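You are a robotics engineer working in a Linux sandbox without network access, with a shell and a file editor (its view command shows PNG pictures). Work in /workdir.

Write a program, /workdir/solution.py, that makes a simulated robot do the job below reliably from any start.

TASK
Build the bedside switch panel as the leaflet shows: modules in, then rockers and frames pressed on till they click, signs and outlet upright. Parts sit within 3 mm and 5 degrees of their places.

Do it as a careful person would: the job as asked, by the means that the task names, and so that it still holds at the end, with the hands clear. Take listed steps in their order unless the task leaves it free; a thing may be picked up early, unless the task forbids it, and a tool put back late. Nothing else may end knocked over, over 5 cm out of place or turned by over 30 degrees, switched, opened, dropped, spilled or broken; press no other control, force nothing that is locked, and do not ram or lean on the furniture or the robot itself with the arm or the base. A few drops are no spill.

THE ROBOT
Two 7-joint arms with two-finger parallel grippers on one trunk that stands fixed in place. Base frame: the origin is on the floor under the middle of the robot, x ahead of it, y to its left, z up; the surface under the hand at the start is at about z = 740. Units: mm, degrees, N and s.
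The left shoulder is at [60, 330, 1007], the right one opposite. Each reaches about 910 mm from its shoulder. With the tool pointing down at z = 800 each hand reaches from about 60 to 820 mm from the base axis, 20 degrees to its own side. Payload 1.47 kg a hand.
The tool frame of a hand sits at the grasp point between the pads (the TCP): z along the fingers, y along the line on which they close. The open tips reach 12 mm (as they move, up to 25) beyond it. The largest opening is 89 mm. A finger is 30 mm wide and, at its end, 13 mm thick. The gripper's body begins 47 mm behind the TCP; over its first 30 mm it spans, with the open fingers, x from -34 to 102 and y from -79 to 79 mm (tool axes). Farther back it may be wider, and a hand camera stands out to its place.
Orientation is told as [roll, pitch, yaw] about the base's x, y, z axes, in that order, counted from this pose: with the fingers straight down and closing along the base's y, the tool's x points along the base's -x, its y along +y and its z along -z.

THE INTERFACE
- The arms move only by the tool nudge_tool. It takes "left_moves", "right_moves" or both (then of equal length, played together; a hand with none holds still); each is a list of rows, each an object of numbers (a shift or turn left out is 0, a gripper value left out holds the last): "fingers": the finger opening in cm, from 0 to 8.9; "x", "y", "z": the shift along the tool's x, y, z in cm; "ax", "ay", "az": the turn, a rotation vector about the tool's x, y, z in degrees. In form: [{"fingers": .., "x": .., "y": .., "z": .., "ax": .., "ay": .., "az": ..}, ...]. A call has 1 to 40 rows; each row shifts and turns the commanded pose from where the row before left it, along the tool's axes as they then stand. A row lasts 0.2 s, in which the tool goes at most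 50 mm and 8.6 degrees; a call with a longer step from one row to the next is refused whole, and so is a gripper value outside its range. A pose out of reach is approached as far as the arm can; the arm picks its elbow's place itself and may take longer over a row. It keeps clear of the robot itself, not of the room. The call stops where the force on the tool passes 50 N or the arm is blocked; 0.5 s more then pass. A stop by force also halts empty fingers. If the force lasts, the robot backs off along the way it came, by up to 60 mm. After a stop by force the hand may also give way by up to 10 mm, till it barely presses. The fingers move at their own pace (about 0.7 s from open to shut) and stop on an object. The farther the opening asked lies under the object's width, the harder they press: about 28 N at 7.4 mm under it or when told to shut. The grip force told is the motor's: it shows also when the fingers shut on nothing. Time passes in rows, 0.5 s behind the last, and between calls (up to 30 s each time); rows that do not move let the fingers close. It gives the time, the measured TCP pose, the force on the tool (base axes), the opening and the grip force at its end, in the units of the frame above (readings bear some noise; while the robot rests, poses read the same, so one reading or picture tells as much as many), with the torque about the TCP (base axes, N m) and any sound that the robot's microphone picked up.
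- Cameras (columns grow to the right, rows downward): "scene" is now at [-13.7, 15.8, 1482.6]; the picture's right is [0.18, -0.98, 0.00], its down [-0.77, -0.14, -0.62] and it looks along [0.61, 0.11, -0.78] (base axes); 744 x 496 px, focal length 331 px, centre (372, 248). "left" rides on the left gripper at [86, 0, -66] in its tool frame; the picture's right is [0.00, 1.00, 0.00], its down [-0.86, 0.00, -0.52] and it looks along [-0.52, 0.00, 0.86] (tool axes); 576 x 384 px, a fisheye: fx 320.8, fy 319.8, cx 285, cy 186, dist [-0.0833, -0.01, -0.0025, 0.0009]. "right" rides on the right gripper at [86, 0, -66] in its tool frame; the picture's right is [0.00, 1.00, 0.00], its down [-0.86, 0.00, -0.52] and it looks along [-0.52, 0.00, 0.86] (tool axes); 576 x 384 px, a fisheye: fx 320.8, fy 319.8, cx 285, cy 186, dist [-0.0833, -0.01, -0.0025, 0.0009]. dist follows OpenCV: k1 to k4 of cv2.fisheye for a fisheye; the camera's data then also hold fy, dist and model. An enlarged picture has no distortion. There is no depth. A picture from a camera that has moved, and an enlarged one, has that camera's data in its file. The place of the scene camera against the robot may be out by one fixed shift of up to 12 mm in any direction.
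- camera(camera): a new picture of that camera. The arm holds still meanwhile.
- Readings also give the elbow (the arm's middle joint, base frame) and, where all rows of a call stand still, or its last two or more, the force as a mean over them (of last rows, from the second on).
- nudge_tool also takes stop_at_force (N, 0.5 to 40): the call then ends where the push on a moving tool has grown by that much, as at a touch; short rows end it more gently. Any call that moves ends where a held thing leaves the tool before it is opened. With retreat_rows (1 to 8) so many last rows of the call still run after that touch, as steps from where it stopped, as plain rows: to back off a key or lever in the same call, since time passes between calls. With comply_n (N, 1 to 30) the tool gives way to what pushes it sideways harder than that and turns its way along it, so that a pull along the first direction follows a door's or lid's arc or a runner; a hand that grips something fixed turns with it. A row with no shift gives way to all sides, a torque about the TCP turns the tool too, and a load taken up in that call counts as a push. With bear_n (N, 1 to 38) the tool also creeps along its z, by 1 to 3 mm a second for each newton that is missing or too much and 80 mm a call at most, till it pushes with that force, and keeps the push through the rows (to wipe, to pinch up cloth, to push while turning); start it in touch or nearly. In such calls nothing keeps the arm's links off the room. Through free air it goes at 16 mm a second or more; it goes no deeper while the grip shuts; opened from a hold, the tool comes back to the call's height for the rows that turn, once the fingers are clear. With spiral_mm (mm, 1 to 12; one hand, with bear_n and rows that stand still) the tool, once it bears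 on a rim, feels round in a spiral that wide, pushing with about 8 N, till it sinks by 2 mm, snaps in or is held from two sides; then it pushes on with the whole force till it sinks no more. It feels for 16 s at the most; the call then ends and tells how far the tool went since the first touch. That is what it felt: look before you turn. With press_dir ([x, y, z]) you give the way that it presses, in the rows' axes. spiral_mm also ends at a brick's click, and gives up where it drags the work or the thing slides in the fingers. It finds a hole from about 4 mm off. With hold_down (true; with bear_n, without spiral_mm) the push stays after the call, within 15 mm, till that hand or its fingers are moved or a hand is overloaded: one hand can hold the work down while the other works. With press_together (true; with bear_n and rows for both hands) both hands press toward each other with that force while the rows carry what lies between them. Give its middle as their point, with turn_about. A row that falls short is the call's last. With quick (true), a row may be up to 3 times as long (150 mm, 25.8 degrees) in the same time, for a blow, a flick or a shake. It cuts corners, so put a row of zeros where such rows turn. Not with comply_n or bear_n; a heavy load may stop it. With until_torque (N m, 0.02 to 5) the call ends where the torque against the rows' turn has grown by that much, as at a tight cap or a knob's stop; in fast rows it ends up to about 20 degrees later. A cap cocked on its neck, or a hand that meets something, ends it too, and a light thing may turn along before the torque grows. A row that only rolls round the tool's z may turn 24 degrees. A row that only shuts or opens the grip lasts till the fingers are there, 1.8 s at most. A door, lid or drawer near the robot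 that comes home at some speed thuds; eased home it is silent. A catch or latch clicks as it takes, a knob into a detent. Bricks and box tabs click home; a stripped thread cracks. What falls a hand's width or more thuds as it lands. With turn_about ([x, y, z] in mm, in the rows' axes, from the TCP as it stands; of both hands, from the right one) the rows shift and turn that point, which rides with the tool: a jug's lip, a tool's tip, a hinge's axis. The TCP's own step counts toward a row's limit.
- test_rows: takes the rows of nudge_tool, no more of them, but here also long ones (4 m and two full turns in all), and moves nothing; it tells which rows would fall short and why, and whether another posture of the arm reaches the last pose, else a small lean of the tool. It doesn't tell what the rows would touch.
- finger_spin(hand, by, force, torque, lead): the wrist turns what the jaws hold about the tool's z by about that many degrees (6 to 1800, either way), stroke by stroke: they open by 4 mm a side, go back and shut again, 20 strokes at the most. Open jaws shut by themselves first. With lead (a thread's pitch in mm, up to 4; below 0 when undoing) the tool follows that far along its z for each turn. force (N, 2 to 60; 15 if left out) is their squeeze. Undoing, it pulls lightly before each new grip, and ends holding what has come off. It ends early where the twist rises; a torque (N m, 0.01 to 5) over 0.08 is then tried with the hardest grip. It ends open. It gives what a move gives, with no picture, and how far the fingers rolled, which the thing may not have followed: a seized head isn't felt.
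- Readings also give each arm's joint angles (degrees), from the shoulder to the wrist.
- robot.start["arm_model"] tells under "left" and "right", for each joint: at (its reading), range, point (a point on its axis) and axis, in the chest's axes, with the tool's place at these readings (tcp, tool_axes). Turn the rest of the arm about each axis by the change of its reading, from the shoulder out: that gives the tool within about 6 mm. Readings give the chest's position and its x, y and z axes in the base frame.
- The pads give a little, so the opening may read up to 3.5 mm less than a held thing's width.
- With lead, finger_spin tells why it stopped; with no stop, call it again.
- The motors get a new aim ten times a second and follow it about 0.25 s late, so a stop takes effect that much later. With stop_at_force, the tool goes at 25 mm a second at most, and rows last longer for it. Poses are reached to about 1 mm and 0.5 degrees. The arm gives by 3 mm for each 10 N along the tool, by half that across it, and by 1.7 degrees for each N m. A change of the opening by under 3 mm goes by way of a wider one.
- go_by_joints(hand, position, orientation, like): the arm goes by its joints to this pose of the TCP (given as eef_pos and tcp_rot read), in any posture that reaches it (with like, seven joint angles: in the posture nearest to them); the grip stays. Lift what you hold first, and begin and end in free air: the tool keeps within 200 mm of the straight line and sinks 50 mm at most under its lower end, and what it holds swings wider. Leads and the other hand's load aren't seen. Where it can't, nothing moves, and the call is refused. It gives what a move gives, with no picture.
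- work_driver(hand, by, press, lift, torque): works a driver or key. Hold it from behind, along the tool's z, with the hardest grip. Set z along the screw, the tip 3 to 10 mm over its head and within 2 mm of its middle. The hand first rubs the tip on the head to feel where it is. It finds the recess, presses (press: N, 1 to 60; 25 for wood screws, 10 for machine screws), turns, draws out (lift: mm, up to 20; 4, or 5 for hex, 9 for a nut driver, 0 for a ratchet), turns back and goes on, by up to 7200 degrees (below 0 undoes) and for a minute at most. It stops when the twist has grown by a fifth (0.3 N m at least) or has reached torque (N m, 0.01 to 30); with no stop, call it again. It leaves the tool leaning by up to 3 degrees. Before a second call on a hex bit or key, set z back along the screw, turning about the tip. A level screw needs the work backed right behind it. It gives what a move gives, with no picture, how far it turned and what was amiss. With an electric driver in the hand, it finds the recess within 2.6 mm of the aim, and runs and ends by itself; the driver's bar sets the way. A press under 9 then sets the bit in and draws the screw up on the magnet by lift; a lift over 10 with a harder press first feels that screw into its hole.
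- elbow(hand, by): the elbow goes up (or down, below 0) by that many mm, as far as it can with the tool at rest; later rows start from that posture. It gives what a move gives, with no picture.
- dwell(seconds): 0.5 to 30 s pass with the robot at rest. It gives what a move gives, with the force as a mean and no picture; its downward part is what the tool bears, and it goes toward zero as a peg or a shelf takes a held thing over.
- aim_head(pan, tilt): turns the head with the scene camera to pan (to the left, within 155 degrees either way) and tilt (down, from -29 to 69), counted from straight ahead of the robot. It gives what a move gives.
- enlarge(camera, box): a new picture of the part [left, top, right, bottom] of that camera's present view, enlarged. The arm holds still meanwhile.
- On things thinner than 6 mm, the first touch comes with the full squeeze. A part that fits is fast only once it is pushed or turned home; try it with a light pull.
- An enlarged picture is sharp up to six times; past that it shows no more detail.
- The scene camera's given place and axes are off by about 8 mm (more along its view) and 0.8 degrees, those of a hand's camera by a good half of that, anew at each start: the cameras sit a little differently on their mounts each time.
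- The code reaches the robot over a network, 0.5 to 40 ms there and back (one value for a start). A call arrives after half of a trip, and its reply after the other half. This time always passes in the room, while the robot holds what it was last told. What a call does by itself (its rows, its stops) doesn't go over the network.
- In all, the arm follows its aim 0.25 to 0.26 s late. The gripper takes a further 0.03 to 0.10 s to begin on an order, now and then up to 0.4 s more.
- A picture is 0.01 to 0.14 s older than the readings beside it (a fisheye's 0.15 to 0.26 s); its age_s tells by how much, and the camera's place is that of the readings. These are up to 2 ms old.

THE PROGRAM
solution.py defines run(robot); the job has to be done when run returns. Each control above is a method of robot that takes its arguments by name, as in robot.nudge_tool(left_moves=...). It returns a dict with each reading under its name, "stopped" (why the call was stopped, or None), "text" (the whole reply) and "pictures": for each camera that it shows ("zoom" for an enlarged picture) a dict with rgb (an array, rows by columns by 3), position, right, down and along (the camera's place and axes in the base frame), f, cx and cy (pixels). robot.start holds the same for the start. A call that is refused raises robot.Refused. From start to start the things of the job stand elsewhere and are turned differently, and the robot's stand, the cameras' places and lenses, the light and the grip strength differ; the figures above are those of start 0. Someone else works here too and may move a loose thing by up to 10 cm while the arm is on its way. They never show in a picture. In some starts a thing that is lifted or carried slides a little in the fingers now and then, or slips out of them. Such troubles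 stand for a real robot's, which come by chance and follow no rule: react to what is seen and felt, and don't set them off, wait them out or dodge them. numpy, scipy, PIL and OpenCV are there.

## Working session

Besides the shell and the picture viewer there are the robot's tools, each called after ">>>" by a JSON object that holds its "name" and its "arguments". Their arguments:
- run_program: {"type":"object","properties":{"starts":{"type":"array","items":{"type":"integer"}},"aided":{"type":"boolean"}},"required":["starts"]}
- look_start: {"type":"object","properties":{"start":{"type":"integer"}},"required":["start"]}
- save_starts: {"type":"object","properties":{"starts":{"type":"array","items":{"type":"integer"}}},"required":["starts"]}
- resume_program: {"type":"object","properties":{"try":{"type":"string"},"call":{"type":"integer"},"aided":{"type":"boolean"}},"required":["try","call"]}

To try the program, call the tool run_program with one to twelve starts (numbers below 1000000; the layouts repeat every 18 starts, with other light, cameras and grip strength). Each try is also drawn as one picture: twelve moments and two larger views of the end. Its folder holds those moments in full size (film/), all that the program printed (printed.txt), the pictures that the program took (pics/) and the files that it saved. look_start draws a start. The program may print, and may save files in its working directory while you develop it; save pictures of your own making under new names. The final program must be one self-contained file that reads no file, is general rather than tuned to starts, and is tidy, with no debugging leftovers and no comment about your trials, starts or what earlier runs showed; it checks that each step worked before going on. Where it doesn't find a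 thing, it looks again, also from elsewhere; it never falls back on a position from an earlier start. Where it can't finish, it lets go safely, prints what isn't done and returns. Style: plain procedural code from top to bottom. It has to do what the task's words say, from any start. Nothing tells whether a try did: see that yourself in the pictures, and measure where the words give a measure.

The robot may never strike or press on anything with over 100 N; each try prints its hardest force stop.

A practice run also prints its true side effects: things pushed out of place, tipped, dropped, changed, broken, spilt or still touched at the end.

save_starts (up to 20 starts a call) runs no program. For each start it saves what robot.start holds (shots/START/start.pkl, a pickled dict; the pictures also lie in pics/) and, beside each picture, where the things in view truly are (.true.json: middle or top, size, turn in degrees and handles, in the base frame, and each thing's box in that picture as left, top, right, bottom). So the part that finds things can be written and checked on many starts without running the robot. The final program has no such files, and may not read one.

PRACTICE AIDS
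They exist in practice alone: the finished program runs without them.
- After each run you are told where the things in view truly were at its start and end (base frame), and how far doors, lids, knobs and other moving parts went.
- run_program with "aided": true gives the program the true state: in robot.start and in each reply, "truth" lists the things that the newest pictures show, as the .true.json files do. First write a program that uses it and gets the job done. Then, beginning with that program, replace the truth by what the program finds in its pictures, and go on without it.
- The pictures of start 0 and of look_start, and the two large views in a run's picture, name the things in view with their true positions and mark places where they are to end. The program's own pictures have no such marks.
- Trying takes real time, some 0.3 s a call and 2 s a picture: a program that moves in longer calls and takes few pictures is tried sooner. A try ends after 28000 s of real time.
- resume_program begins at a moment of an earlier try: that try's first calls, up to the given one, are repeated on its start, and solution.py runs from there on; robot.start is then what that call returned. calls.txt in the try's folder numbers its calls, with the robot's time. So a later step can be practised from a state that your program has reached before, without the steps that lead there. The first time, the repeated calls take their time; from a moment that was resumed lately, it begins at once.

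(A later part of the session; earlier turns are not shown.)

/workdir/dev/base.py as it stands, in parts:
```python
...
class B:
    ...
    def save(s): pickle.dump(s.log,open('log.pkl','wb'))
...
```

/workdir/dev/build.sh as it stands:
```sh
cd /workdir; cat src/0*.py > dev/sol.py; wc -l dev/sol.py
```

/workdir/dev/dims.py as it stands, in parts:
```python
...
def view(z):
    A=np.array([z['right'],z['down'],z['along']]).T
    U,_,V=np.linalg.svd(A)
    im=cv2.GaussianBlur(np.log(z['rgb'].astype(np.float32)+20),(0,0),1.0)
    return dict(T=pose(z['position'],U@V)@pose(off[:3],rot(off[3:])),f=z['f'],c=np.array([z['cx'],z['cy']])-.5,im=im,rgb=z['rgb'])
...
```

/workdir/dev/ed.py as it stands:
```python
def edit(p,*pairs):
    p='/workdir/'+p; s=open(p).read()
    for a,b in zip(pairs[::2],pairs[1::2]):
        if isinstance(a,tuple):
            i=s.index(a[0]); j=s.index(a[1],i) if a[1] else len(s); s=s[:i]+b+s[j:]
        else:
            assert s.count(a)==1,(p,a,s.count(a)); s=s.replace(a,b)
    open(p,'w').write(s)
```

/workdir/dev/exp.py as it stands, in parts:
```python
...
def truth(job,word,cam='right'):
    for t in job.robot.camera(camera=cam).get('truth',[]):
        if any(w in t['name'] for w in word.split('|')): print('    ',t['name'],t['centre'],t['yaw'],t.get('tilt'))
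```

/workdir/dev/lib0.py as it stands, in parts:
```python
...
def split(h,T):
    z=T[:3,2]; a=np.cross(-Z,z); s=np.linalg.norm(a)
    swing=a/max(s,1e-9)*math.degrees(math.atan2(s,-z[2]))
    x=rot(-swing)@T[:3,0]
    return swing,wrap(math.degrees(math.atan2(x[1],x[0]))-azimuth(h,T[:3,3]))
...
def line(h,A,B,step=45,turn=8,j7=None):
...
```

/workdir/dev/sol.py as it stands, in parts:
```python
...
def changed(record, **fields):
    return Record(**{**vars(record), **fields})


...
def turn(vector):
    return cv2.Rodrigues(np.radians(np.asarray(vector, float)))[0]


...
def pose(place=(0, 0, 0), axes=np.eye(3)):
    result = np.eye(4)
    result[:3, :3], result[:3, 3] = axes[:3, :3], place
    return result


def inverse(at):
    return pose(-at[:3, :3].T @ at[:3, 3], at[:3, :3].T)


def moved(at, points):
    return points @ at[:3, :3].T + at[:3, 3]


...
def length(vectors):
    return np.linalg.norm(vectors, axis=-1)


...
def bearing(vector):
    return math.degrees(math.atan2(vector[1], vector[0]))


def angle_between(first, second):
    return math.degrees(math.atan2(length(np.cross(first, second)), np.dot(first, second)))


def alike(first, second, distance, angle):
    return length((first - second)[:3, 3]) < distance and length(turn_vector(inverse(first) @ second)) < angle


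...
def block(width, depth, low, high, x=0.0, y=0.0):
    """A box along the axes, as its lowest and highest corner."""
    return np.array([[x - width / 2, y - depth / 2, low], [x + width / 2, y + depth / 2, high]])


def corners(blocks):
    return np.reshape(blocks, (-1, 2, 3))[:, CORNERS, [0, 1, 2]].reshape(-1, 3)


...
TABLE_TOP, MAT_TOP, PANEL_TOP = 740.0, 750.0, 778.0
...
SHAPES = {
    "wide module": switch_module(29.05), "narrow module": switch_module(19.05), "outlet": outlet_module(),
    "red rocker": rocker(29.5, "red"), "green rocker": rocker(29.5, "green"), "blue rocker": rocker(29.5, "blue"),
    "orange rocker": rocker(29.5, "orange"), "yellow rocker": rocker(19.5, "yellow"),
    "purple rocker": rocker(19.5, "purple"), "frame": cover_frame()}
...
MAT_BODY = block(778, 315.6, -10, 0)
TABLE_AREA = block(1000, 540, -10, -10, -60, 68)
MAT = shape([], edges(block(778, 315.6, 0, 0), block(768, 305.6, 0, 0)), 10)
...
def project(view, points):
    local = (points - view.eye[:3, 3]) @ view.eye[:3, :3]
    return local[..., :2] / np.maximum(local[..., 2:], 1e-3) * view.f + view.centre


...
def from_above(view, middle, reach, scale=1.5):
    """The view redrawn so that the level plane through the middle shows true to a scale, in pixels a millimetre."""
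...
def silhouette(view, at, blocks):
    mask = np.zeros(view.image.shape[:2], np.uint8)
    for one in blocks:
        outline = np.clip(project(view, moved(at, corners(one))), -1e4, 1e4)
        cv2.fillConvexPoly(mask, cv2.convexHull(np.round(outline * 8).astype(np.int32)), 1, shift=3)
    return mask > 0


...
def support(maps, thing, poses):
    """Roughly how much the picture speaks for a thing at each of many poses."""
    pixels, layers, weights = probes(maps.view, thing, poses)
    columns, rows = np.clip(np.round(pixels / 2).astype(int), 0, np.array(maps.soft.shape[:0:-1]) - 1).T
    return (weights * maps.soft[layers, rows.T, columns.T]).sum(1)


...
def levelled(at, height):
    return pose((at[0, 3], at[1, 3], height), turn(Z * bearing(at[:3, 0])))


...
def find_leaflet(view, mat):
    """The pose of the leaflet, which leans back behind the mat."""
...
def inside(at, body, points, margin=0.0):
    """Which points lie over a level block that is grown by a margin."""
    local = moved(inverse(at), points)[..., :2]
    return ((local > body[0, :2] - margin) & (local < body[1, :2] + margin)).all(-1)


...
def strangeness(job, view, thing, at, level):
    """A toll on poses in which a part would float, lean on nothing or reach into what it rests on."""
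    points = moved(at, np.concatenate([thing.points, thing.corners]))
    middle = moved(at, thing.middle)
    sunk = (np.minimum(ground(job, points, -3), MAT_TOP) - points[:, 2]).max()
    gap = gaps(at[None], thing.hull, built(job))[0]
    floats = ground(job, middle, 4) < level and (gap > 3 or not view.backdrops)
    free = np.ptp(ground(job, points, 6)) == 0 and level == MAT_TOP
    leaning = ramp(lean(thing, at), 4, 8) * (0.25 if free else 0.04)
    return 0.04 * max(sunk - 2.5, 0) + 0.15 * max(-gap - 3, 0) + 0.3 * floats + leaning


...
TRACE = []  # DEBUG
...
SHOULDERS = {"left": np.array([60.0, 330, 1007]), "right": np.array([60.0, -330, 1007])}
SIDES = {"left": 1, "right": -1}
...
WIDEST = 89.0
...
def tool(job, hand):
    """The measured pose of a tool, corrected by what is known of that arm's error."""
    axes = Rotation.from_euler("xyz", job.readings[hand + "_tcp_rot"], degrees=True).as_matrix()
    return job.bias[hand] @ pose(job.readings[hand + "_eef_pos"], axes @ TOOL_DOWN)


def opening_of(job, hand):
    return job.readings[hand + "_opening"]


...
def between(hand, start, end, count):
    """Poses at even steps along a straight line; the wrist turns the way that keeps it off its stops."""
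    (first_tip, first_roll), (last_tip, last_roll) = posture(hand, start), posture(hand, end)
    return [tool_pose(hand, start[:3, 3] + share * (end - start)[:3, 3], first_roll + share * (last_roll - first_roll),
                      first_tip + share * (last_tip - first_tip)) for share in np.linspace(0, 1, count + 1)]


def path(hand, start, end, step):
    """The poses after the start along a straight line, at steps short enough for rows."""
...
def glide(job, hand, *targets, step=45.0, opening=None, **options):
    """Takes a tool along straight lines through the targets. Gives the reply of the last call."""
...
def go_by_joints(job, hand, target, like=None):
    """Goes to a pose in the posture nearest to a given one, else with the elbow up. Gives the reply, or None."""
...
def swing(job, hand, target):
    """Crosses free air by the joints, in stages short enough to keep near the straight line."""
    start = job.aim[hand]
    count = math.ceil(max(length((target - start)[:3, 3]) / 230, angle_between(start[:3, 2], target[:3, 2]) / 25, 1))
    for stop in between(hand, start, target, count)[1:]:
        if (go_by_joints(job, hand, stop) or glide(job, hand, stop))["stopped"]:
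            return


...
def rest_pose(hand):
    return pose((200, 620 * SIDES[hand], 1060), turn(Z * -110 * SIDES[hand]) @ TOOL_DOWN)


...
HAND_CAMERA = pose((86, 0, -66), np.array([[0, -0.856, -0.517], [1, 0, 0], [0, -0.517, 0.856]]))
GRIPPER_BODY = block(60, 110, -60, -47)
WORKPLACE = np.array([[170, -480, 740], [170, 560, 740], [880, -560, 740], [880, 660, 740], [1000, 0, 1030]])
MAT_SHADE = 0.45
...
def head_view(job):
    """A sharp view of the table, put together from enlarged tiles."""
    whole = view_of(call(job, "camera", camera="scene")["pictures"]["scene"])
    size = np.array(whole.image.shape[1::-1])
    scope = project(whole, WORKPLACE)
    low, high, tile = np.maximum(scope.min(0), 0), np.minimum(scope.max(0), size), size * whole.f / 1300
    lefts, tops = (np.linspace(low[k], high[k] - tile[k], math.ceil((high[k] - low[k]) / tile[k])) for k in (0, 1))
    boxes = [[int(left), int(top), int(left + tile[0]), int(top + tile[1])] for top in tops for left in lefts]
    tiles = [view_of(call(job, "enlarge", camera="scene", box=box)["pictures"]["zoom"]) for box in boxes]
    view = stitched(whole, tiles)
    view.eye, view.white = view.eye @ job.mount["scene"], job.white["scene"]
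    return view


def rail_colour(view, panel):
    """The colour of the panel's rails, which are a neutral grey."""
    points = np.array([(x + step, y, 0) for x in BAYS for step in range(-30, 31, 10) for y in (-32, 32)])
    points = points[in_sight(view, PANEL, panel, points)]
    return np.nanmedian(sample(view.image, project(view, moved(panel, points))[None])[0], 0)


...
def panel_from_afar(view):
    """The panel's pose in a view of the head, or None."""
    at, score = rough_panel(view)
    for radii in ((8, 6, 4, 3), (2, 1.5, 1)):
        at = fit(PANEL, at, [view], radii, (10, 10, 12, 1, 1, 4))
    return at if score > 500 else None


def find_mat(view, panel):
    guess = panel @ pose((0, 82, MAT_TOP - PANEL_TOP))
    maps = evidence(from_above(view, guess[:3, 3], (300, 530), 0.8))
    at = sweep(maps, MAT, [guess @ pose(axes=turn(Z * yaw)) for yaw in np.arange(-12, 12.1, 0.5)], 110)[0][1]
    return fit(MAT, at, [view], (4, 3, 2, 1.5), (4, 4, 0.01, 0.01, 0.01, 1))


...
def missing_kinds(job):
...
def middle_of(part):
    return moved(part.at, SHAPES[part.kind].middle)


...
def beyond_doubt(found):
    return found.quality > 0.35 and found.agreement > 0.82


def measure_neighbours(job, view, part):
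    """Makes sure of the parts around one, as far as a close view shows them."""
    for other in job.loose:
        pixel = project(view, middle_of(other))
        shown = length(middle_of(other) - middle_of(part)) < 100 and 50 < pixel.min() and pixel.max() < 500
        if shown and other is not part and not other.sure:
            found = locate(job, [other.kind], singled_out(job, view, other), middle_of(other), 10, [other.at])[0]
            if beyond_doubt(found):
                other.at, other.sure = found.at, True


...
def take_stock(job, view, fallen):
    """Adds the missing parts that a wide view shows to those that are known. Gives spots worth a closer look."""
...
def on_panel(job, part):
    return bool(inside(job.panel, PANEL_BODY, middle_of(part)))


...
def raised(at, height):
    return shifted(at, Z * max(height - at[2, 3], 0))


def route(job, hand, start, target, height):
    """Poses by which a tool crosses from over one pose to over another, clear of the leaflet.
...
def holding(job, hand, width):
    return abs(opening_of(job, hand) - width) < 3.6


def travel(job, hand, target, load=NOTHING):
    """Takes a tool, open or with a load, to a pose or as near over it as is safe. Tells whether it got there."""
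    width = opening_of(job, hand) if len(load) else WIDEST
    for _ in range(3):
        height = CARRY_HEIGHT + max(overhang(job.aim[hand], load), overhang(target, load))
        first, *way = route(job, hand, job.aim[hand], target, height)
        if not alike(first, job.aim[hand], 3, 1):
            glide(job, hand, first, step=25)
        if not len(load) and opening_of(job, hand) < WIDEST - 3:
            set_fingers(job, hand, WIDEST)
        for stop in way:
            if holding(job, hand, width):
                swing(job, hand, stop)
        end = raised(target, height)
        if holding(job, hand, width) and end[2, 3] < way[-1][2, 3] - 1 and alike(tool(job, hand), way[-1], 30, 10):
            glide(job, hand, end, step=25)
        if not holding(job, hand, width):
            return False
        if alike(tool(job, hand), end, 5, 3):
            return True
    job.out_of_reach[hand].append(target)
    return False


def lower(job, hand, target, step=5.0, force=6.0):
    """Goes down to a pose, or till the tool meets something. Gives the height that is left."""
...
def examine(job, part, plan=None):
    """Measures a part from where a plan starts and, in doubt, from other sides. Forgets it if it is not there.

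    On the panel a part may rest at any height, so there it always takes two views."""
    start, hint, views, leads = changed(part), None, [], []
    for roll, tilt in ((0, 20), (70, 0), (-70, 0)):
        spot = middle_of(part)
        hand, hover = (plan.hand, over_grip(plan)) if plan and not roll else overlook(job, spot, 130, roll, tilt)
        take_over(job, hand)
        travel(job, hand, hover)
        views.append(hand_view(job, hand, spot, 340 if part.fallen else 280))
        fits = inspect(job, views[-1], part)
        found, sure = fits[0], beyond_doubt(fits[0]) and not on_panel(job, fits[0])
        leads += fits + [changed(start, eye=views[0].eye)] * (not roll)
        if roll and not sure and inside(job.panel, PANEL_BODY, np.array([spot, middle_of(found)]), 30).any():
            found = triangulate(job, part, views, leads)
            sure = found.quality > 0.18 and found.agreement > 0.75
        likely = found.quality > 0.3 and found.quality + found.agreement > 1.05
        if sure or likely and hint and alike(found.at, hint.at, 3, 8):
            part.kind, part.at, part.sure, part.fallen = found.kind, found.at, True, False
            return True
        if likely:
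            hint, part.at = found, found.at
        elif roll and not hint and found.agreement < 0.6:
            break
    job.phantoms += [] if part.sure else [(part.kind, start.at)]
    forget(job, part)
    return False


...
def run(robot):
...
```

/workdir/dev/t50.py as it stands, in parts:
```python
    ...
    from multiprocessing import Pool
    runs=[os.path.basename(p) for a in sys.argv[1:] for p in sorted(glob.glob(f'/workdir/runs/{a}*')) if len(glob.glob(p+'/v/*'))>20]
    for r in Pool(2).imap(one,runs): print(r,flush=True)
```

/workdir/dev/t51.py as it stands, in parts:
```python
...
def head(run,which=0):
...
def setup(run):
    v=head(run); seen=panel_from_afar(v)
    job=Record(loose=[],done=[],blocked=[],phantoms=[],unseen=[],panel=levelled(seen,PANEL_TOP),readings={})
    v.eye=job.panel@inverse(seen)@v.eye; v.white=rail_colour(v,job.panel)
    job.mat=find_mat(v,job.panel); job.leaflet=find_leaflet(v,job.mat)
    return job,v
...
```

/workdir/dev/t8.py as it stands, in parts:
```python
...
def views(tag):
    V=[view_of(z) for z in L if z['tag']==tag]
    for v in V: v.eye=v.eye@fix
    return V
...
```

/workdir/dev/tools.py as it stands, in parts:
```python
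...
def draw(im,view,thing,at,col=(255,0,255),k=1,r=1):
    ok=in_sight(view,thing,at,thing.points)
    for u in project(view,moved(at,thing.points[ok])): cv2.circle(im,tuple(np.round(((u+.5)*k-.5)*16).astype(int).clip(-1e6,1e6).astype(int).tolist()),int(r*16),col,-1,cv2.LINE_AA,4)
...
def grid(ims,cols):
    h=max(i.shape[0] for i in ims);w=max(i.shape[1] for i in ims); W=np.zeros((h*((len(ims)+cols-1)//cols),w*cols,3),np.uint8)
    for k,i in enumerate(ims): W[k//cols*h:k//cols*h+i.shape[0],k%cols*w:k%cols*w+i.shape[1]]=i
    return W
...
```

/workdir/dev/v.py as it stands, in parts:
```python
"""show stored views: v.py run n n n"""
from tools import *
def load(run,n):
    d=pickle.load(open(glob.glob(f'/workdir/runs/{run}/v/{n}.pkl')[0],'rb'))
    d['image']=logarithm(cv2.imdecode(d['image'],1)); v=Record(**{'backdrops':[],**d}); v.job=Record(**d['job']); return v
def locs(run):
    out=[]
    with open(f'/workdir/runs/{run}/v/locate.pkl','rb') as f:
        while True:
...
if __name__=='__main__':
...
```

View /workdir/pics/v.png

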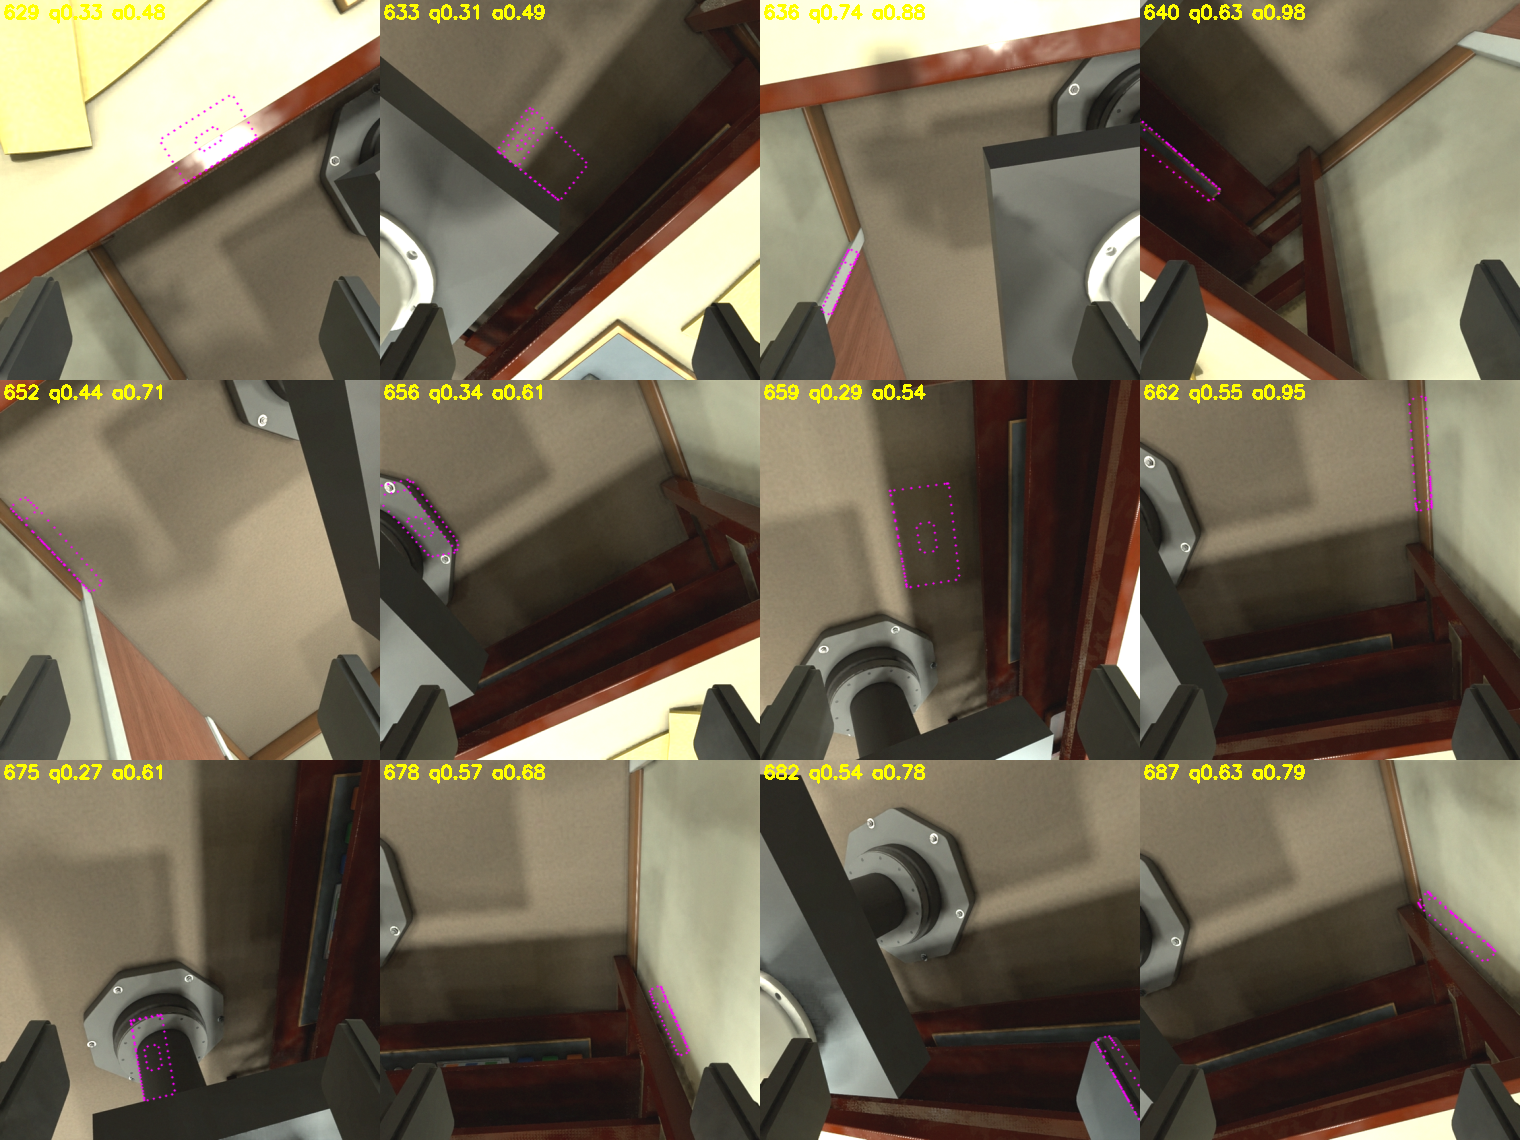

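```bash
cd /workdir; cat runs/0*/log.txt 2>/dev/null | grep -E "nudge_tool|go_by_joints" | sed -E "s/^.*(nudge_tool|go_by_joints) (\[.*\]) F.*/\1 \2/; s/[0-9]+(\.[0-9]+)?/N/g" | sort | uniq -c | sort -rn | cut -c1-260 | head -40
```

```text
    501 nudge_tool ['stopped in row N (left hand): TOUCH']
    353 nudge_tool ['stops so far: N, the hardest at N N']
    261 go_by_joints ['stops so far: N, the hardest at N N']
    225 nudge_tool ['stopped in row N (right hand): TOUCH']
    186 nudge_tool ['heard: snap', 'stopped in row N (left hand): TOUCH']
    166 nudge_tool ['heard: snap']
     77 nudge_tool ['left hand out of reach, approached as far as the arm can: row N (row N: joint N, N at its end (N is at the shoulder); short by N mm and N degrees)']
     73 nudge_tool ['heard: snap', 'stopped in row N (right hand): TOUCH']
     63 nudge_tool ['left hand out of reach, approached as far as the arm can: row N (row N: the arm is stretched; short by N mm and N degrees)']
     35 nudge_tool ['left hand out of reach, approached as far as the arm can: row N (row N: joint N at its end (N is at the shoulder); short by N mm and N degrees)']
     28 nudge_tool ['the left tool went since the first touch: [-N, N, -N]', 'stopped in row N (left hand): it sank and bears again, or is held from two sides']
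     24 nudge_tool ["left hand out of reach, approached as far as the arm can: row N (row N: the arm would meet the robot's body; short by N mm and N degrees)"]
     17 nudge_tool ['right hand out of reach, approached as far as the arm can: row N (row N: the arm would meet the other arm; short by N mm and N degrees)']
     15 nudge_tool ["right hand out of reach, approached as far as the arm can: row N (row N: the arm would meet the robot's body; short by N mm and N degrees)"]
     14 nudge_tool ['the right tool went since the first touch: [-N, -N, -N]', 'stopped in row N (right hand): it sank and bears again, or is held from two sides']
     12 nudge_tool ['stops so far: N, the hardest at N N', 'stopped in row N (right hand): TOUCH']
     11 nudge_tool ['the left tool went since the first touch: [-N, N, -N]', 'heard: snap', 'stopped in row N (left hand): it sank and bears again, or is held from two sides']
      8 nudge_tool ['the left tool went since the first touch: [-N, -N, -N]', 'heard: snap', 'stopped in row N (left hand): it sank and bears again, or is held from two sides']
      7 nudge_tool ['the left tool went since the first touch: [N, N, -N]', 'stopped in row N (left hand): it sank and bears again, or is held from two sides']
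      6 nudge_tool ['stops so far: N, the hardest at N N', 'stopped in row N (left hand): TOUCH']
      6 nudge_tool ['right hand out of reach, approached as far as the arm can: row N (row N: joint N, N at its end (N is at the shoulder); short by N mm and N degrees)']
      5 nudge_tool ['heard: snap', 'stops so far: N, the hardest at N N']
      5 go_by_joints ['stopped (left hand): the held thing left the tool']
      4 nudge_tool ['the right tool went since the first touch: [-N, -N, -N]', 'heard: snap', 'stopped in row N (right hand): it sank and bears again, or is held from two sides']
      4 nudge_tool ['stopped in row N (left hand): the held thing left the tool']
      3 nudge_tool ['the right tool went since the first touch: [-N, -N, -N]']
      3 nudge_tool ['the left tool went since the first touch: [N, N, -N]']
      3 nudge_tool ['stopped in row N (right hand): the held thing left the tool']
      3 nudge_tool ['right hand out of reach, approached as far as the arm can: row N (row N: joint N at its end (N is at the shoulder); short by N mm and N degrees)']
      3 nudge_tool ['left hand out of reach, approached as far as the arm can: row N (row N: joint N, N, N at its end (N is at the shoulder); short by N mm and N degrees)']
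      3 nudge_tool ['heard: pop']
      2 nudge_tool ['the right tool went since the first touch: [-N, N, -N]', 'heard: snap', 'stopped in row N (right hand): it sank and bears again, or is held from two sides']
      2 nudge_tool ['the right tool went since the first touch: [-N, -N, N]']
      2 nudge_tool ['the left tool went since the first touch: [N, -N, -N]']
      2 nudge_tool ['the left tool went since the first touch: [-N, -N, -N]']
      2 nudge_tool ['heard: snap', 'stops so far: N, the hardest at N N', 'stopped in row N (left hand): TOUCH']
      1 nudge_tool ['the right tool went since the first touch: [N, N, N]', 'stopped in row N (right hand): it sank and bears again, or is held from two sides']
      1 nudge_tool ['the right tool went since the first touch: [N, -N, -N]', 'stopped in row N (right hand): it sank and bears again, or is held from two sides']
      1 nudge_tool ['the right tool went since the first touch: [-N, N, -N]', 'stopped in row N (right hand): it sank and bears again, or is held from two sides']
      1 nudge_tool ['the left tool went since the first touch: [N, N, -N]', 'heard: pop, snap', 'stopped in row N (left hand): it sank and bears again, or is held from two sides']
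```

```bash
cd /workdir/dev; cat > t53.py <<'E'
"""shoulder screens over head views"""
from t51 import *
def one(run):
    job,v=setup(run)
    a=from_above(v,job.mat[:3,3]-Z*10,(330,700),0.45); im=rgb(a).copy()
    for h in SIDES:
        m=silhouette(a,pose(SHOULDERS[h],turn(Z*bearing(rest_pose(h)[:3,3]-SHOULDERS[h]))),[block(130,190,-50,150)])
        cs,_=cv2.findContours(np.uint8(m),cv2.RETR_LIST,cv2.CHAIN_APPROX_SIMPLE); cv2.drawContours(im,cs,-1,(255,0,0),1)
    cv2.polylines(im,[np.int32(project(a,moved(job.mat,corners(TABLE_AREA)[[0,2,6,4]])))],True,(0,255,255),1)
    return np.rot90(im)
if __name__=='__main__':
    from multiprocessing import Pool
    save('v.png',grid(Pool(2).map(one,['035_start54050','034_start2054','034_start2111','034_start2168','034_start2187','035_start3076','034_start2016','035_start3000']),2))
E
python3 t53.py
```

```text
(no output)
```

View /workdir/pics/v.png

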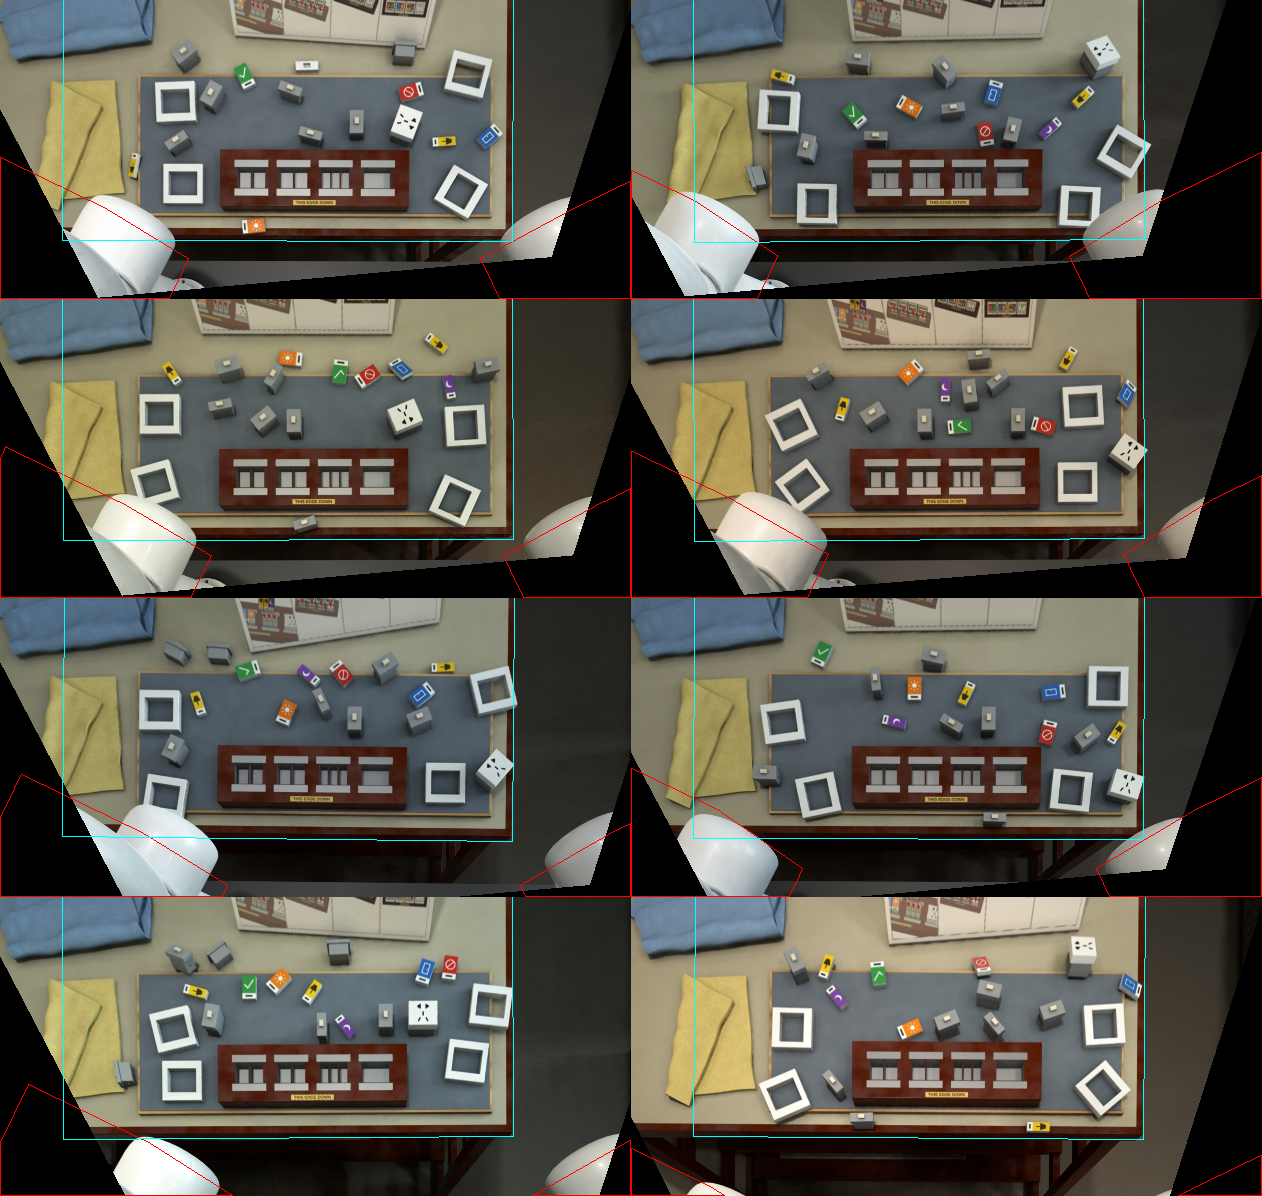

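```bash
cd /workdir; cat runs/0*/log.txt runs/0*/printed.txt 2>/dev/null | grep -o -E "stopped[^']*" | sed -E "s/[0-9]+(\.[0-9]+)?/N/g; s/left hand|right hand/H/" | sort | uniq -c | sort -rn | cut -c1-260 | head -20; grep -h -B3 -A3 -m1 "stops so far" runs/0*/log.txt | cut -c1-330 | head -60
```

```text
   1008 stopped in row N (H): TOUCH
     84 stopped in row N (H): it sank and bears again, or is held from two sides
     19 stopped in row N (H): the force on the t
     16 stopped in row N (H): the force on the tool changed by as much as was asked; the commanded pose now lies on the row
     14 stopped in row N (H): the held thing left the tool
     12 stopped (H): the held thing left the tool
      4 stopped in row N (H): the force on the to
      4 stopped
      3 stopped in row N (H): the held thing left
      2 stopped in row N (H): the held thing left the tool; the commanded pose is now the measured one
      1 stopped in row N (H): the held thing left the tool; 
      1 stopped in row N (H): the force on the tool passed its limit at N N (the readings are from after the stop); the commanded pose is now the measured one
      1 stopped in row N (H): it sank and bears again, or is held from two sides; the commanded pose is now the measured one
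      1 stopped in row N (H): it sank and bears again, or is held from two side
      1 stopped in row N (H)
      1 stopped in row N
      1 stopped (H): the force on the tool passed its limit at N N (the readings are from after the stop)
      1 stopped (H): the force on the tool passed its limit at N N (the readings are fro
 734.3 c495  plan narrow module right w48/58  roll-136 tilt-28 -> roll15 tilt52 [531.5 153.2 750. ] y61 u[  0   0 100] 0.5s
 739.6 c498    lower left 0.7 xy [-0.2  0.6]
 740.6 c499  take True off [-0.1  0.6  0.9] op 48.6
 743.8 c501     go_by_joints ['stops so far: 1, the hardest at 50 N', 'stopped (right hand): the force on the tool passed its limit at 50 N (the readings are from after the stop)'] F [1.0, 0.4, 0.5] op 49.5
 743.8 c501 NOTE stopped (right hand): the force on the tool passed its limit at 50 N (the readings are fro
 744.7 c502     nudge_tool ['stops so far: 1, the hardest at 50 N'] F [-0.6, -0.3, -0.3] op 49.5
 746.9 c503     go_by_joints ['stops so far: 1, the hardest at 50 N'] F [0.5, -0.2, -1.0] op 49.5
```

```bash
cd /workdir; cp -r src dev/src_034; python3 - <<'E'
import sys,glob; sys.path.insert(0,'dev')
from ed import edit
f=lambda k:glob.glob(f'src/{k}*.py')[0]
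edit(f('02'),"TABLE_AREA = block(1000, 540, -10, -10, -60, 68)","TABLE_AREA = block(1000, 580, -10, -10, -60, 90)")
edit(f('04'),'''    """A toll on poses in which a part would float, lean on nothing or reach into what it rests on."""
    points = moved(at, np.concatenate([thing.points, thing.corners]))
    middle = moved(at, thing.middle)
''','''    """A toll on poses in which a part would be off the table, float, lean on nothing or reach into its support."""
    points = moved(at, np.concatenate([thing.points, thing.corners]))
    middle = moved(at, thing.middle)
    if not inside(job.mat, TABLE_AREA, middle):
        return math.inf
''')
edit(f('05'),'''    """Crosses free air by the joints, in stages short enough to keep near the straight line."""
''','''    """Crosses free air by the joints, in stages short enough to keep near the straight line.

    Tells whether nothing stopped it."""
''','''    for stop in between(hand, start, target, count)[1:]:
        if (go_by_joints(job, hand, stop) or glide(job, hand, stop))["stopped"]:
            return
''','''    return not any((go_by_joints(job, hand, stop) or glide(job, hand, stop))["stopped"]
                   for stop in between(hand, start, target, count)[1:])
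''')
edit(f('06'),'''GRIPPER_BODY = block(60, 110, -60, -47)
''','''GRIPPER_BODY, SHOULDER_BODY = block(60, 110, -60, -47), block(130, 210, -50, 150)
''','''    """A sharp view of the table, put together from enlarged tiles."""''','''    """A sharp view of the table with the arms at rest, put together from enlarged tiles."""''',
'''    view.eye, view.white = view.eye @ job.mount["scene"], job.white["scene"]
''','''    view.eye, view.white = view.eye @ job.mount["scene"], job.white["scene"]
    view.screens = [(pose(place, turn(Z * bearing(rest_pose(hand)[:3, 3] - place))), np.array([SHOULDER_BODY]))
                    for hand, place in SHOULDERS.items()]
''','''def measure_neighbours(''','''def edge_on(found):
    """Whether a rocker was seen from its side, where any two parallel lines may pass for it."""
    sight = (found.eye - found.at)[:3, 3]
    return SHAPES[found.kind].family == "rocker" and abs(angle_between(found.at[:3, 2], sight) - 90) < 20


def measure_neighbours(''')
edit(f('08'),'''Tells whether it got there."""
    width = opening_of(job, hand) if len(load) else WIDEST
''','''Tells whether it got there.

    If it meets something on the way, it tries just once more, and higher."""
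    width, knocks = opening_of(job, hand) if len(load) else WIDEST, 0
''','''route(job, hand, job.aim[hand], target, height)
''','''route(job, hand, job.aim[hand], target, height + 60 * knocks)
''','''        for stop in way:
            if holding(job, hand, width):
                swing(job, hand, stop)
        end = raised(target, height)
        if holding(job, hand, width) and end[2, 3] < way[-1][2, 3] - 1 and alike(tool(job, hand), way[-1], 30, 10):
            glide(job, hand, end, step=25)
''','''        free = all(holding(job, hand, width) and swing(job, hand, stop) for stop in way)
        end = raised(target, height)
        if free and end[2, 3] < way[-1][2, 3] - 1 and alike(tool(job, hand), way[-1], 30, 10):
            free = not glide(job, hand, end, step=25)["stopped"]
''','''            return True
    job.out_of_reach[hand].append(target)
''','''            return True
        knocks += not free
        if knocks == 2:
            break
    job.out_of_reach[hand].append(target)
''','''        found, sure = fits[0], beyond_doubt(fits[0]) and not on_panel(job, fits[0])
''','''        found = fits[0]
        sure = beyond_doubt(found) and not on_panel(job, found)
        sure = sure and (not edge_on(found) or alike(found.at, part.at, 8, 20))
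''','''    On the panel a part may rest at any height, so there it always takes two views."""''',
'''    On the panel a part may rest at any height, so there it always takes two views; so does a rocker seen edge on."""''')
E
sh dev/build.sh; awk 'length>120' dev/sol.py; grep -n "screens" dev/sol.py | cut -c1-150
```

```text
2036 dev/sol.py
254:                  centre=np.array([picture["cx"], picture["cy"]]) - 0.5, screens=[], backdrops=[], white=np.zeros(3))
319:    for place, blocks in view.screens + [(place, one.blocks) for place, one in view.backdrops]:
448:    for place, blocks in view.screens:
748:    """Looks for parts of the missing kinds on the table; the view's screens cover all that is known.
772:            for place, blocks in view.screens:
791:            view.screens.append((part.at, SHAPES[part.kind].hull))
962:    view.screens = [(tool(job, hand), np.array([*finger_blocks(opening, opening), GRIPPER_BODY]))]
977:    view.screens = [(pose(place, turn(Z * bearing(rest_pose(hand)[:3, 3] - place))), np.array([SHOULDER_BODY]))
1163:    return changed(view, screens=view.screens + known_things(job, part))
1168:    view, thing = changed(view, screens=view.screens + loose_things(job, part)), assembly(job)
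1219:    view.screens += known_things(job)
1719:        view.screens.append((at, thing.hull))
1819:    fingers, view.screens = view.screens, view.screens + [(job.panel @ seat.at, thing.hull)]
1823:    view.screens = fingers + [(place @ inverse(seat.at), assembly(job).blocks)]
```

```bash
cd /workdir/dev; cat > t54.py <<'E'
"""survey of first head views of whole runs against the truth of their layout"""
from t51 import *
import os
def screens(): return [(pose(place, turn(Z * bearing(rest_pose(hand)[:3, 3] - place))), np.array([SHOULDER_BODY])) for hand, place in SHOULDERS.items()]
def one(run):
    try:
        v=head(run); v.screens=screens() if os.environ.get('MASK','1')=='1' else []
        seen=panel_from_afar(v)
    except Exception as e: return f'{run} {e!r}'
    job=Record(loose=[],done=[],blocked=[],phantoms=[],unseen=[],panel=levelled(seen,PANEL_TOP),readings={})
    v.eye=job.panel@inverse(seen)@v.eye; v.white=rail_colour(v,job.panel)
    job.mat=find_mat(v,job.panel); job.leaflet=find_leaflet(v,job.mat)
    leads=take_stock(job,v,False)
    T=[t for t in truth(int(run.split('start')[1])) if any(w in t['name'] for w in('module','rocker','frame'))]
    C=np.array([t['centre'] for t in T],float); M=np.array([middle_of(p) for p in job.loose])
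    D=M[:,None]-C; k=length(D).argmin(1); off=np.median(D[np.arange(len(M)),k],0); d=length(D-off).min(1)
    bad=[(p.kind,moved(inverse(job.mat),middle_of(p)).round().tolist(),round(x)) for p,x in zip(job.loose,d) if x>14]
    return f'{run} n {len(job.loose)}/{len(T)} off-truth {bad} missing {missing_kinds(job)} leads {len(leads)} edge-on {[p.kind for p in job.loose if edge_on(changed(p,eye=v.eye))]} mat {(inverse(job.panel)@job.mat)[:2,3].round(1)}'
if __name__=='__main__':
    from multiprocessing import Pool
    runs=[os.path.basename(p) for a in sys.argv[1:] for p in sorted(glob.glob(f'/workdir/runs/{a}*'))]
    for r in Pool(2).imap(one,runs): print(r,flush=True)
E
time python3 t54.py 034 035
```

```text
034_start2016 n 18/16 off-truth [('frame', [-304.0, 24.0, 6.0], 91), ('frame', [330.0, -49.0, 6.0], 129), ('frame', [383.0, 70.0, 7.0], 120)] missing ['wide module'] leads 4 edge-on [] mat [ 0.2 82.4]
034_start2035 n 19/16 off-truth [('frame', [313.0, -68.0, 6.0], 132), ('frame', [377.0, 99.0, 6.0], 132), ('frame', [-335.0, 63.0, 6.0], 92)] missing [] leads 0 edge-on [] mat [-0.1 82.5]
034_start2054 n 19/16 off-truth [('frame', [-365.0, 72.0, 7.0], 78), ('frame', [381.0, -19.0, 7.0], 147), ('frame', [285.0, -137.0, 6.0], 181)] missing [] leads 0 edge-on [] mat [ 0.9 82.2]
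034_start2073 n 19/16 off-truth [('frame', [337.0, 63.0, 6.0], 73), ('frame', [-335.0, 62.0, 6.0], 85), ('frame', [280.0, -48.0, 6.0], 114)] missing [] leads 0 edge-on [] mat [ 0.5 82.2]
034_start2092 n 18/16 off-truth [('frame', [-341.0, 37.0, 6.0], 86), ('frame', [338.0, 63.0, 6.0], 89), ('frame', [363.0, -113.0, 7.0], 124), ('narrow module', [346.0, -185.0, -0.0], 122)] missing ['orange rocker'] leads 7 edge-on ['yellow rocker'] mat [ 0.7 82.6]
034_start2111 n 19/16 off-truth [('frame', [-335.0, 63.0, 6.0], 94), ('frame', [303.0, -125.0, 6.0], 201), ('frame', [326.0, 36.0, 6.0], 91)] missing [] leads 0 edge-on [] mat [ 0.1 81.8]
034_start2130 n 19/16 off-truth [('frame', [-328.0, 37.0, 7.0], 102), ('frame', [383.0, 27.0, 6.0], 134), ('frame', [346.0, -118.0, 7.0], 191)] missing [] leads 0 edge-on [] mat [ 1.  81.9]
034_start2149 n 18/16 off-truth [('frame', [-335.0, 62.0, 6.0], 97), ('frame', [326.0, -91.0, 7.0], 213), ('frame', [384.0, 107.0, 6.0], 116), ('narrow module', [-360.0, 166.0, 7.0], 15)] missing ['yellow rocker'] leads 2 edge-on [] mat [-0.1 82.3]
034_start2168 n 18/16 off-truth [('frame', [-333.0, 40.0, 6.0], 115), ('frame', [298.0, 77.0, 6.0], 95), ('frame', [285.0, -87.0, 7.0], 113)] missing ['blue rocker'] leads 4 edge-on [] mat [-0.2 81.8]
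034_start2187 n 19/16 off-truth [('frame', [-335.0, 63.0, 6.0], 83), ('frame', [387.0, 114.0, 7.0], 126), ('frame', [285.0, -88.0, 7.0], 104)] missing [] leads 0 edge-on [] mat [ 0.5 82.2]
034_start2206 n 19/16 off-truth [('frame', [-335.0, 62.0, 6.0], 108), ('frame', [371.0, -104.0, 7.0], 256), ('frame', [337.0, 62.0, 7.0], 104)] missing [] leads 0 edge-on [] mat [ 0.1 82.4]
034_start2225 n 19/16 off-truth [('frame', [-335.0, 62.0, 7.0], 106), ('frame', [374.0, 27.0, 7.0], 156), ('frame', [290.0, -108.0, 7.0], 183)] missing [] leads 0 edge-on ['yellow rocker'] mat [ 0.3 82.3]
035_start3000 n 19/16 off-truth [('frame', [340.0, 31.0, 6.0], 111), ('frame', [-334.0, 20.0, 6.0], 117), ('frame', [337.0, -106.0, 7.0], 152)] missing [] leads 0 edge-on [] mat [ 0.2 82.1]
035_start3019 n 19/16 off-truth [('frame', [367.0, -93.0, 6.0], 144), ('frame', [-317.0, 62.0, 7.0], 96), ('frame', [297.0, 164.0, 5.0], 141)] missing [] leads 0 edge-on [] mat [ 0.4 82.4]
035_start3038 n 19/16 off-truth [('frame', [315.0, -103.0, 6.0], 118), ('frame', [-302.0, 90.0, 6.0], 83), ('frame', [330.0, 151.0, 7.0], 127)] missing [] leads 0 edge-on [] mat [ 0.2 82.4]
035_start3057 n 18/16 off-truth [('frame', [-335.0, 63.0, 6.0], 94), ('frame', [342.0, 16.0, 6.0], 112), ('frame', [365.0, -137.0, 4.0], 216)] missing ['narrow module'] leads 1 edge-on [] mat [ 0.3 82.2]
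035_start3076 n 19/16 off-truth [('frame', [-355.0, 40.0, 6.0], 124), ('frame', [348.0, 119.0, 6.0], 98), ('frame', [269.0, -105.0, 6.0], 109)] missing [] leads 0 edge-on [] mat [ 0.8 82.1]
035_start3095 n 19/16 off-truth [('frame', [-350.0, 23.0, 7.0], 102), ('frame', [326.0, 42.0, 6.0], 94), ('frame', [281.0, -72.0, 7.0], 110)] missing [] leads 0 edge-on ['yellow rocker'] mat [ 0.1 82.3]
035_start54012 n 19/16 off-truth [('frame', [340.0, 32.0, 6.0], 111), ('frame', [-334.0, 19.0, 7.0], 117), ('frame', [337.0, -106.0, 7.0], 153)] missing [] leads 0 edge-on [] mat [ 0.4 82.3]
035_start54031 n 19/16 off-truth [('frame', [-317.0, 61.0, 7.0], 96), ('frame', [367.0, -93.0, 6.0], 143), ('frame', [297.0, 164.0, 5.0], 142)] missing [] leads 0 edge-on [] mat [ 0.5 82.2]
035_start54050 n 19/16 off-truth [('frame', [315.0, -102.0, 6.0], 117), ('frame', [-302.0, 90.0, 6.0], 84), ('frame', [330.0, 151.0, 7.0], 127)] missing [] leads 0 edge-on [] mat [ 0.4 81.9]
035_start54069 n 19/16 off-truth [('frame', [-335.0, 63.0, 6.0], 94), ('frame', [365.0, -137.0, 5.0], 216), ('frame', [342.0, 16.0, 6.0], 112)] missing [] leads 0 edge-on [] mat [-0.  82.4]
035_start54088 n 19/16 off-truth [('frame', [-355.0, 40.0, 6.0], 126), ('frame', [348.0, 119.0, 7.0], 95), ('frame', [269.0, -106.0, 6.0], 110)] missing [] leads 0 edge-on [] mat [ 0.5 82.4]
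035_start54107 n 19/16 off-truth [('frame', [-349.0, 24.0, 6.0], 105), ('frame', [326.0, 41.0, 6.0], 94), ('frame', [281.0, -72.0, 6.0], 111)] missing [] leads 0 edge-on ['yellow rocker'] mat [-0.6 82.3]
real	4m39.055s
user	8m18.499s
sys	0m10.429s
```

```bash
cd /workdir/dev; MASK=0 python3 t54.py 034_start2016 034_start2092 034_start2149 034_start2168 035_start3057 | sed -E "s/\('frame'[^)]*\),? ?//g"; cat > t55.py <<'E'
from t54 import *
def two(run):
    v=head(run); v.screens=screens(); seen=panel_from_afar(v)
    job=Record(loose=[],done=[],blocked=[],phantoms=[],unseen=[],panel=levelled(seen,PANEL_TOP),readings={})
    v.eye=job.panel@inverse(seen)@v.eye; v.white=rail_colour(v,job.panel)
    job.mat=find_mat(v,job.panel); job.leaflet=find_leaflet(v,job.mat)
    sol.TRACE.clear(); leads=take_stock(job,v,False)
    a=from_above(v,job.mat[:3,3]-Z*10,(290,520),0.75); im=rgb(a).copy(); a.screens=[]
    for k,s,top,p in sol.TRACE:
        ok=any(p.at is q.at for q in job.loose)
        draw(im,a,SHAPES[p.kind],p.at,(255,0,255) if ok else (0,255,255),r=.6)
        if not ok or p.quality<.42: print(run,ok,p.kind,moved(inverse(job.mat),middle_of(p)).round(),f'top{top:.2f} q{p.quality:.2f} a{p.agreement:.2f}')
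    im=np.ascontiguousarray(np.rot90(im)); cv2.putText(im,run,(3,16),0,.6,(255,255,0),2); return im
if __name__=='__main__':
    from multiprocessing import Pool
    save('v.png',grid(Pool(2).map(two,sys.argv[1:]),2))
E
python3 t55.py 034_start2016 034_start2092 034_start2149 034_start2168 035_start3057 035_start54050
```

```text
034_start2016 n 18/16 off-truth [] missing ['wide module'] leads 4 edge-on [] mat [ 0.2 82.4]
034_start2092 n 18/16 off-truth [] missing ['orange rocker'] leads 6 edge-on ['yellow rocker'] mat [ 0.7 82.6]
034_start2149 n 18/16 off-truth [('narrow module', [-360.0, 166.0, 7.0], 15)] missing ['yellow rocker'] leads 2 edge-on [] mat [-0.1 82.3]
034_start2168 n 18/16 off-truth [] missing ['blue rocker'] leads 6 edge-on [] mat [-0.2 81.8]
035_start3057 n 18/16 off-truth [] missing ['narrow module'] leads 1 edge-on [] mat [ 0.3 82.2]
034_start2016 False wide module [-286.  176.   12.] top0.92 q0.21 a0.67
034_start2016 True wide module [-214.   38.   17.] top0.87 q0.42 a0.86
034_start2016 False wide module [401.  45.  19.] top0.62 q0.09 a0.33
034_start2016 False wide module [-287.  176.   12.] top0.51 q0.17 a0.62
034_start2016 False wide module [-284.  175.   12.] top0.48 q0.27 a0.75
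034_start2016 False wide module [-283.  175.   12.] top0.42 q0.25 a0.69
034_start2149 False yellow rocker [282. 163.   2.] top0.82 q0.26 a0.86
034_start2149 False yellow rocker [281. 165.   2.] top0.23 q0.31 a0.77
035_start3057 False wide module [397.  82.  21.] top0.58 q0.07 a0.53
035_start3057 False narrow module [-324.  177.   13.] top0.53 q0.25 a0.81
035_start3057 False wide module [396.  93.  22.] top0.53 q0.06 a0.51
035_start3057 False wide module [397.  87.  21.] top0.50 q0.07 a0.51
035_start3057 False wide module [401.  65.  11.] top0.46 q0.04 a0.48
034_start2092 False orange rocker [-79. 156.  10.] top0.75 q0.26 a0.62
034_start2092 False orange rocker [-80. 156.  10.] top0.51 q0.29 a0.67
034_start2092 False orange rocker [402. 141.   5.] top0.39 q0.20 a0.33
034_start2092 False orange rocker [402. 173.   5.] top0.30 q0.07 a0.22
034_start2092 False orange rocker [405. -44.  -6.] top0.26 q0.38 a0.59
034_start2092 True wide module [-154.  109.   18.] top0.82 q0.41 a0.80
034_start2092 False orange rocker [-78. 165.  -0.] top0.53 q0.27 a0.64
034_start2092 False orange rocker [ 438. -132.   -6.] top0.50 q0.32 a0.53
034_start2092 False orange rocker [-319.  198.    4.] top0.42 q-0.01 a0.48
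034_start2092 False orange rocker [407. 263.  -6.] top0.39 q0.05 a0.18
034_start2092 False orange rocker [406. 141.  -5.] top0.31 q0.22 a0.49
034_start2168 False blue rocker [391. 104.   8.] top0.88 q0.26 a0.61
034_start2168 False blue rocker [388. 100.   8.] top0.19 q0.16 a0.58
034_start2168 False blue rocker [-386.  284.    6.] top0.19 q-0.12 a0.48
034_start2168 False blue rocker [391. 103.   9.] top0.18 q0.22 a0.73
034_start2168 False blue rocker [-375.  256.    5.] top0.16 q-0.23 a0.41
034_start2168 True narrow module [-268.  139.   17.] top0.72 q0.31 a0.86
034_start2168 True narrow module [113. 123.  17.] top0.71 q0.41 a0.90
034_start2168 False blue rocker [-362. -135.    4.] top0.67 q0.10 a0.16
034_start2168 False blue rocker [-304. -173.   -5.] top0.53 q0.25 a0.43
034_start2168 False blue rocker [-389. -124.    4.] top0.48 q0.13 a0.26
034_start2168 False blue rocker [-389. -124.    4.] top0.43 q0.13 a0.26
034_start2168 False blue rocker [-415. -115.   -4.] top0.31 q0.14 a0.26
035_start54050 True yellow rocker [-397.  -43.   -0.] top0.61 q0.41 a0.76
```

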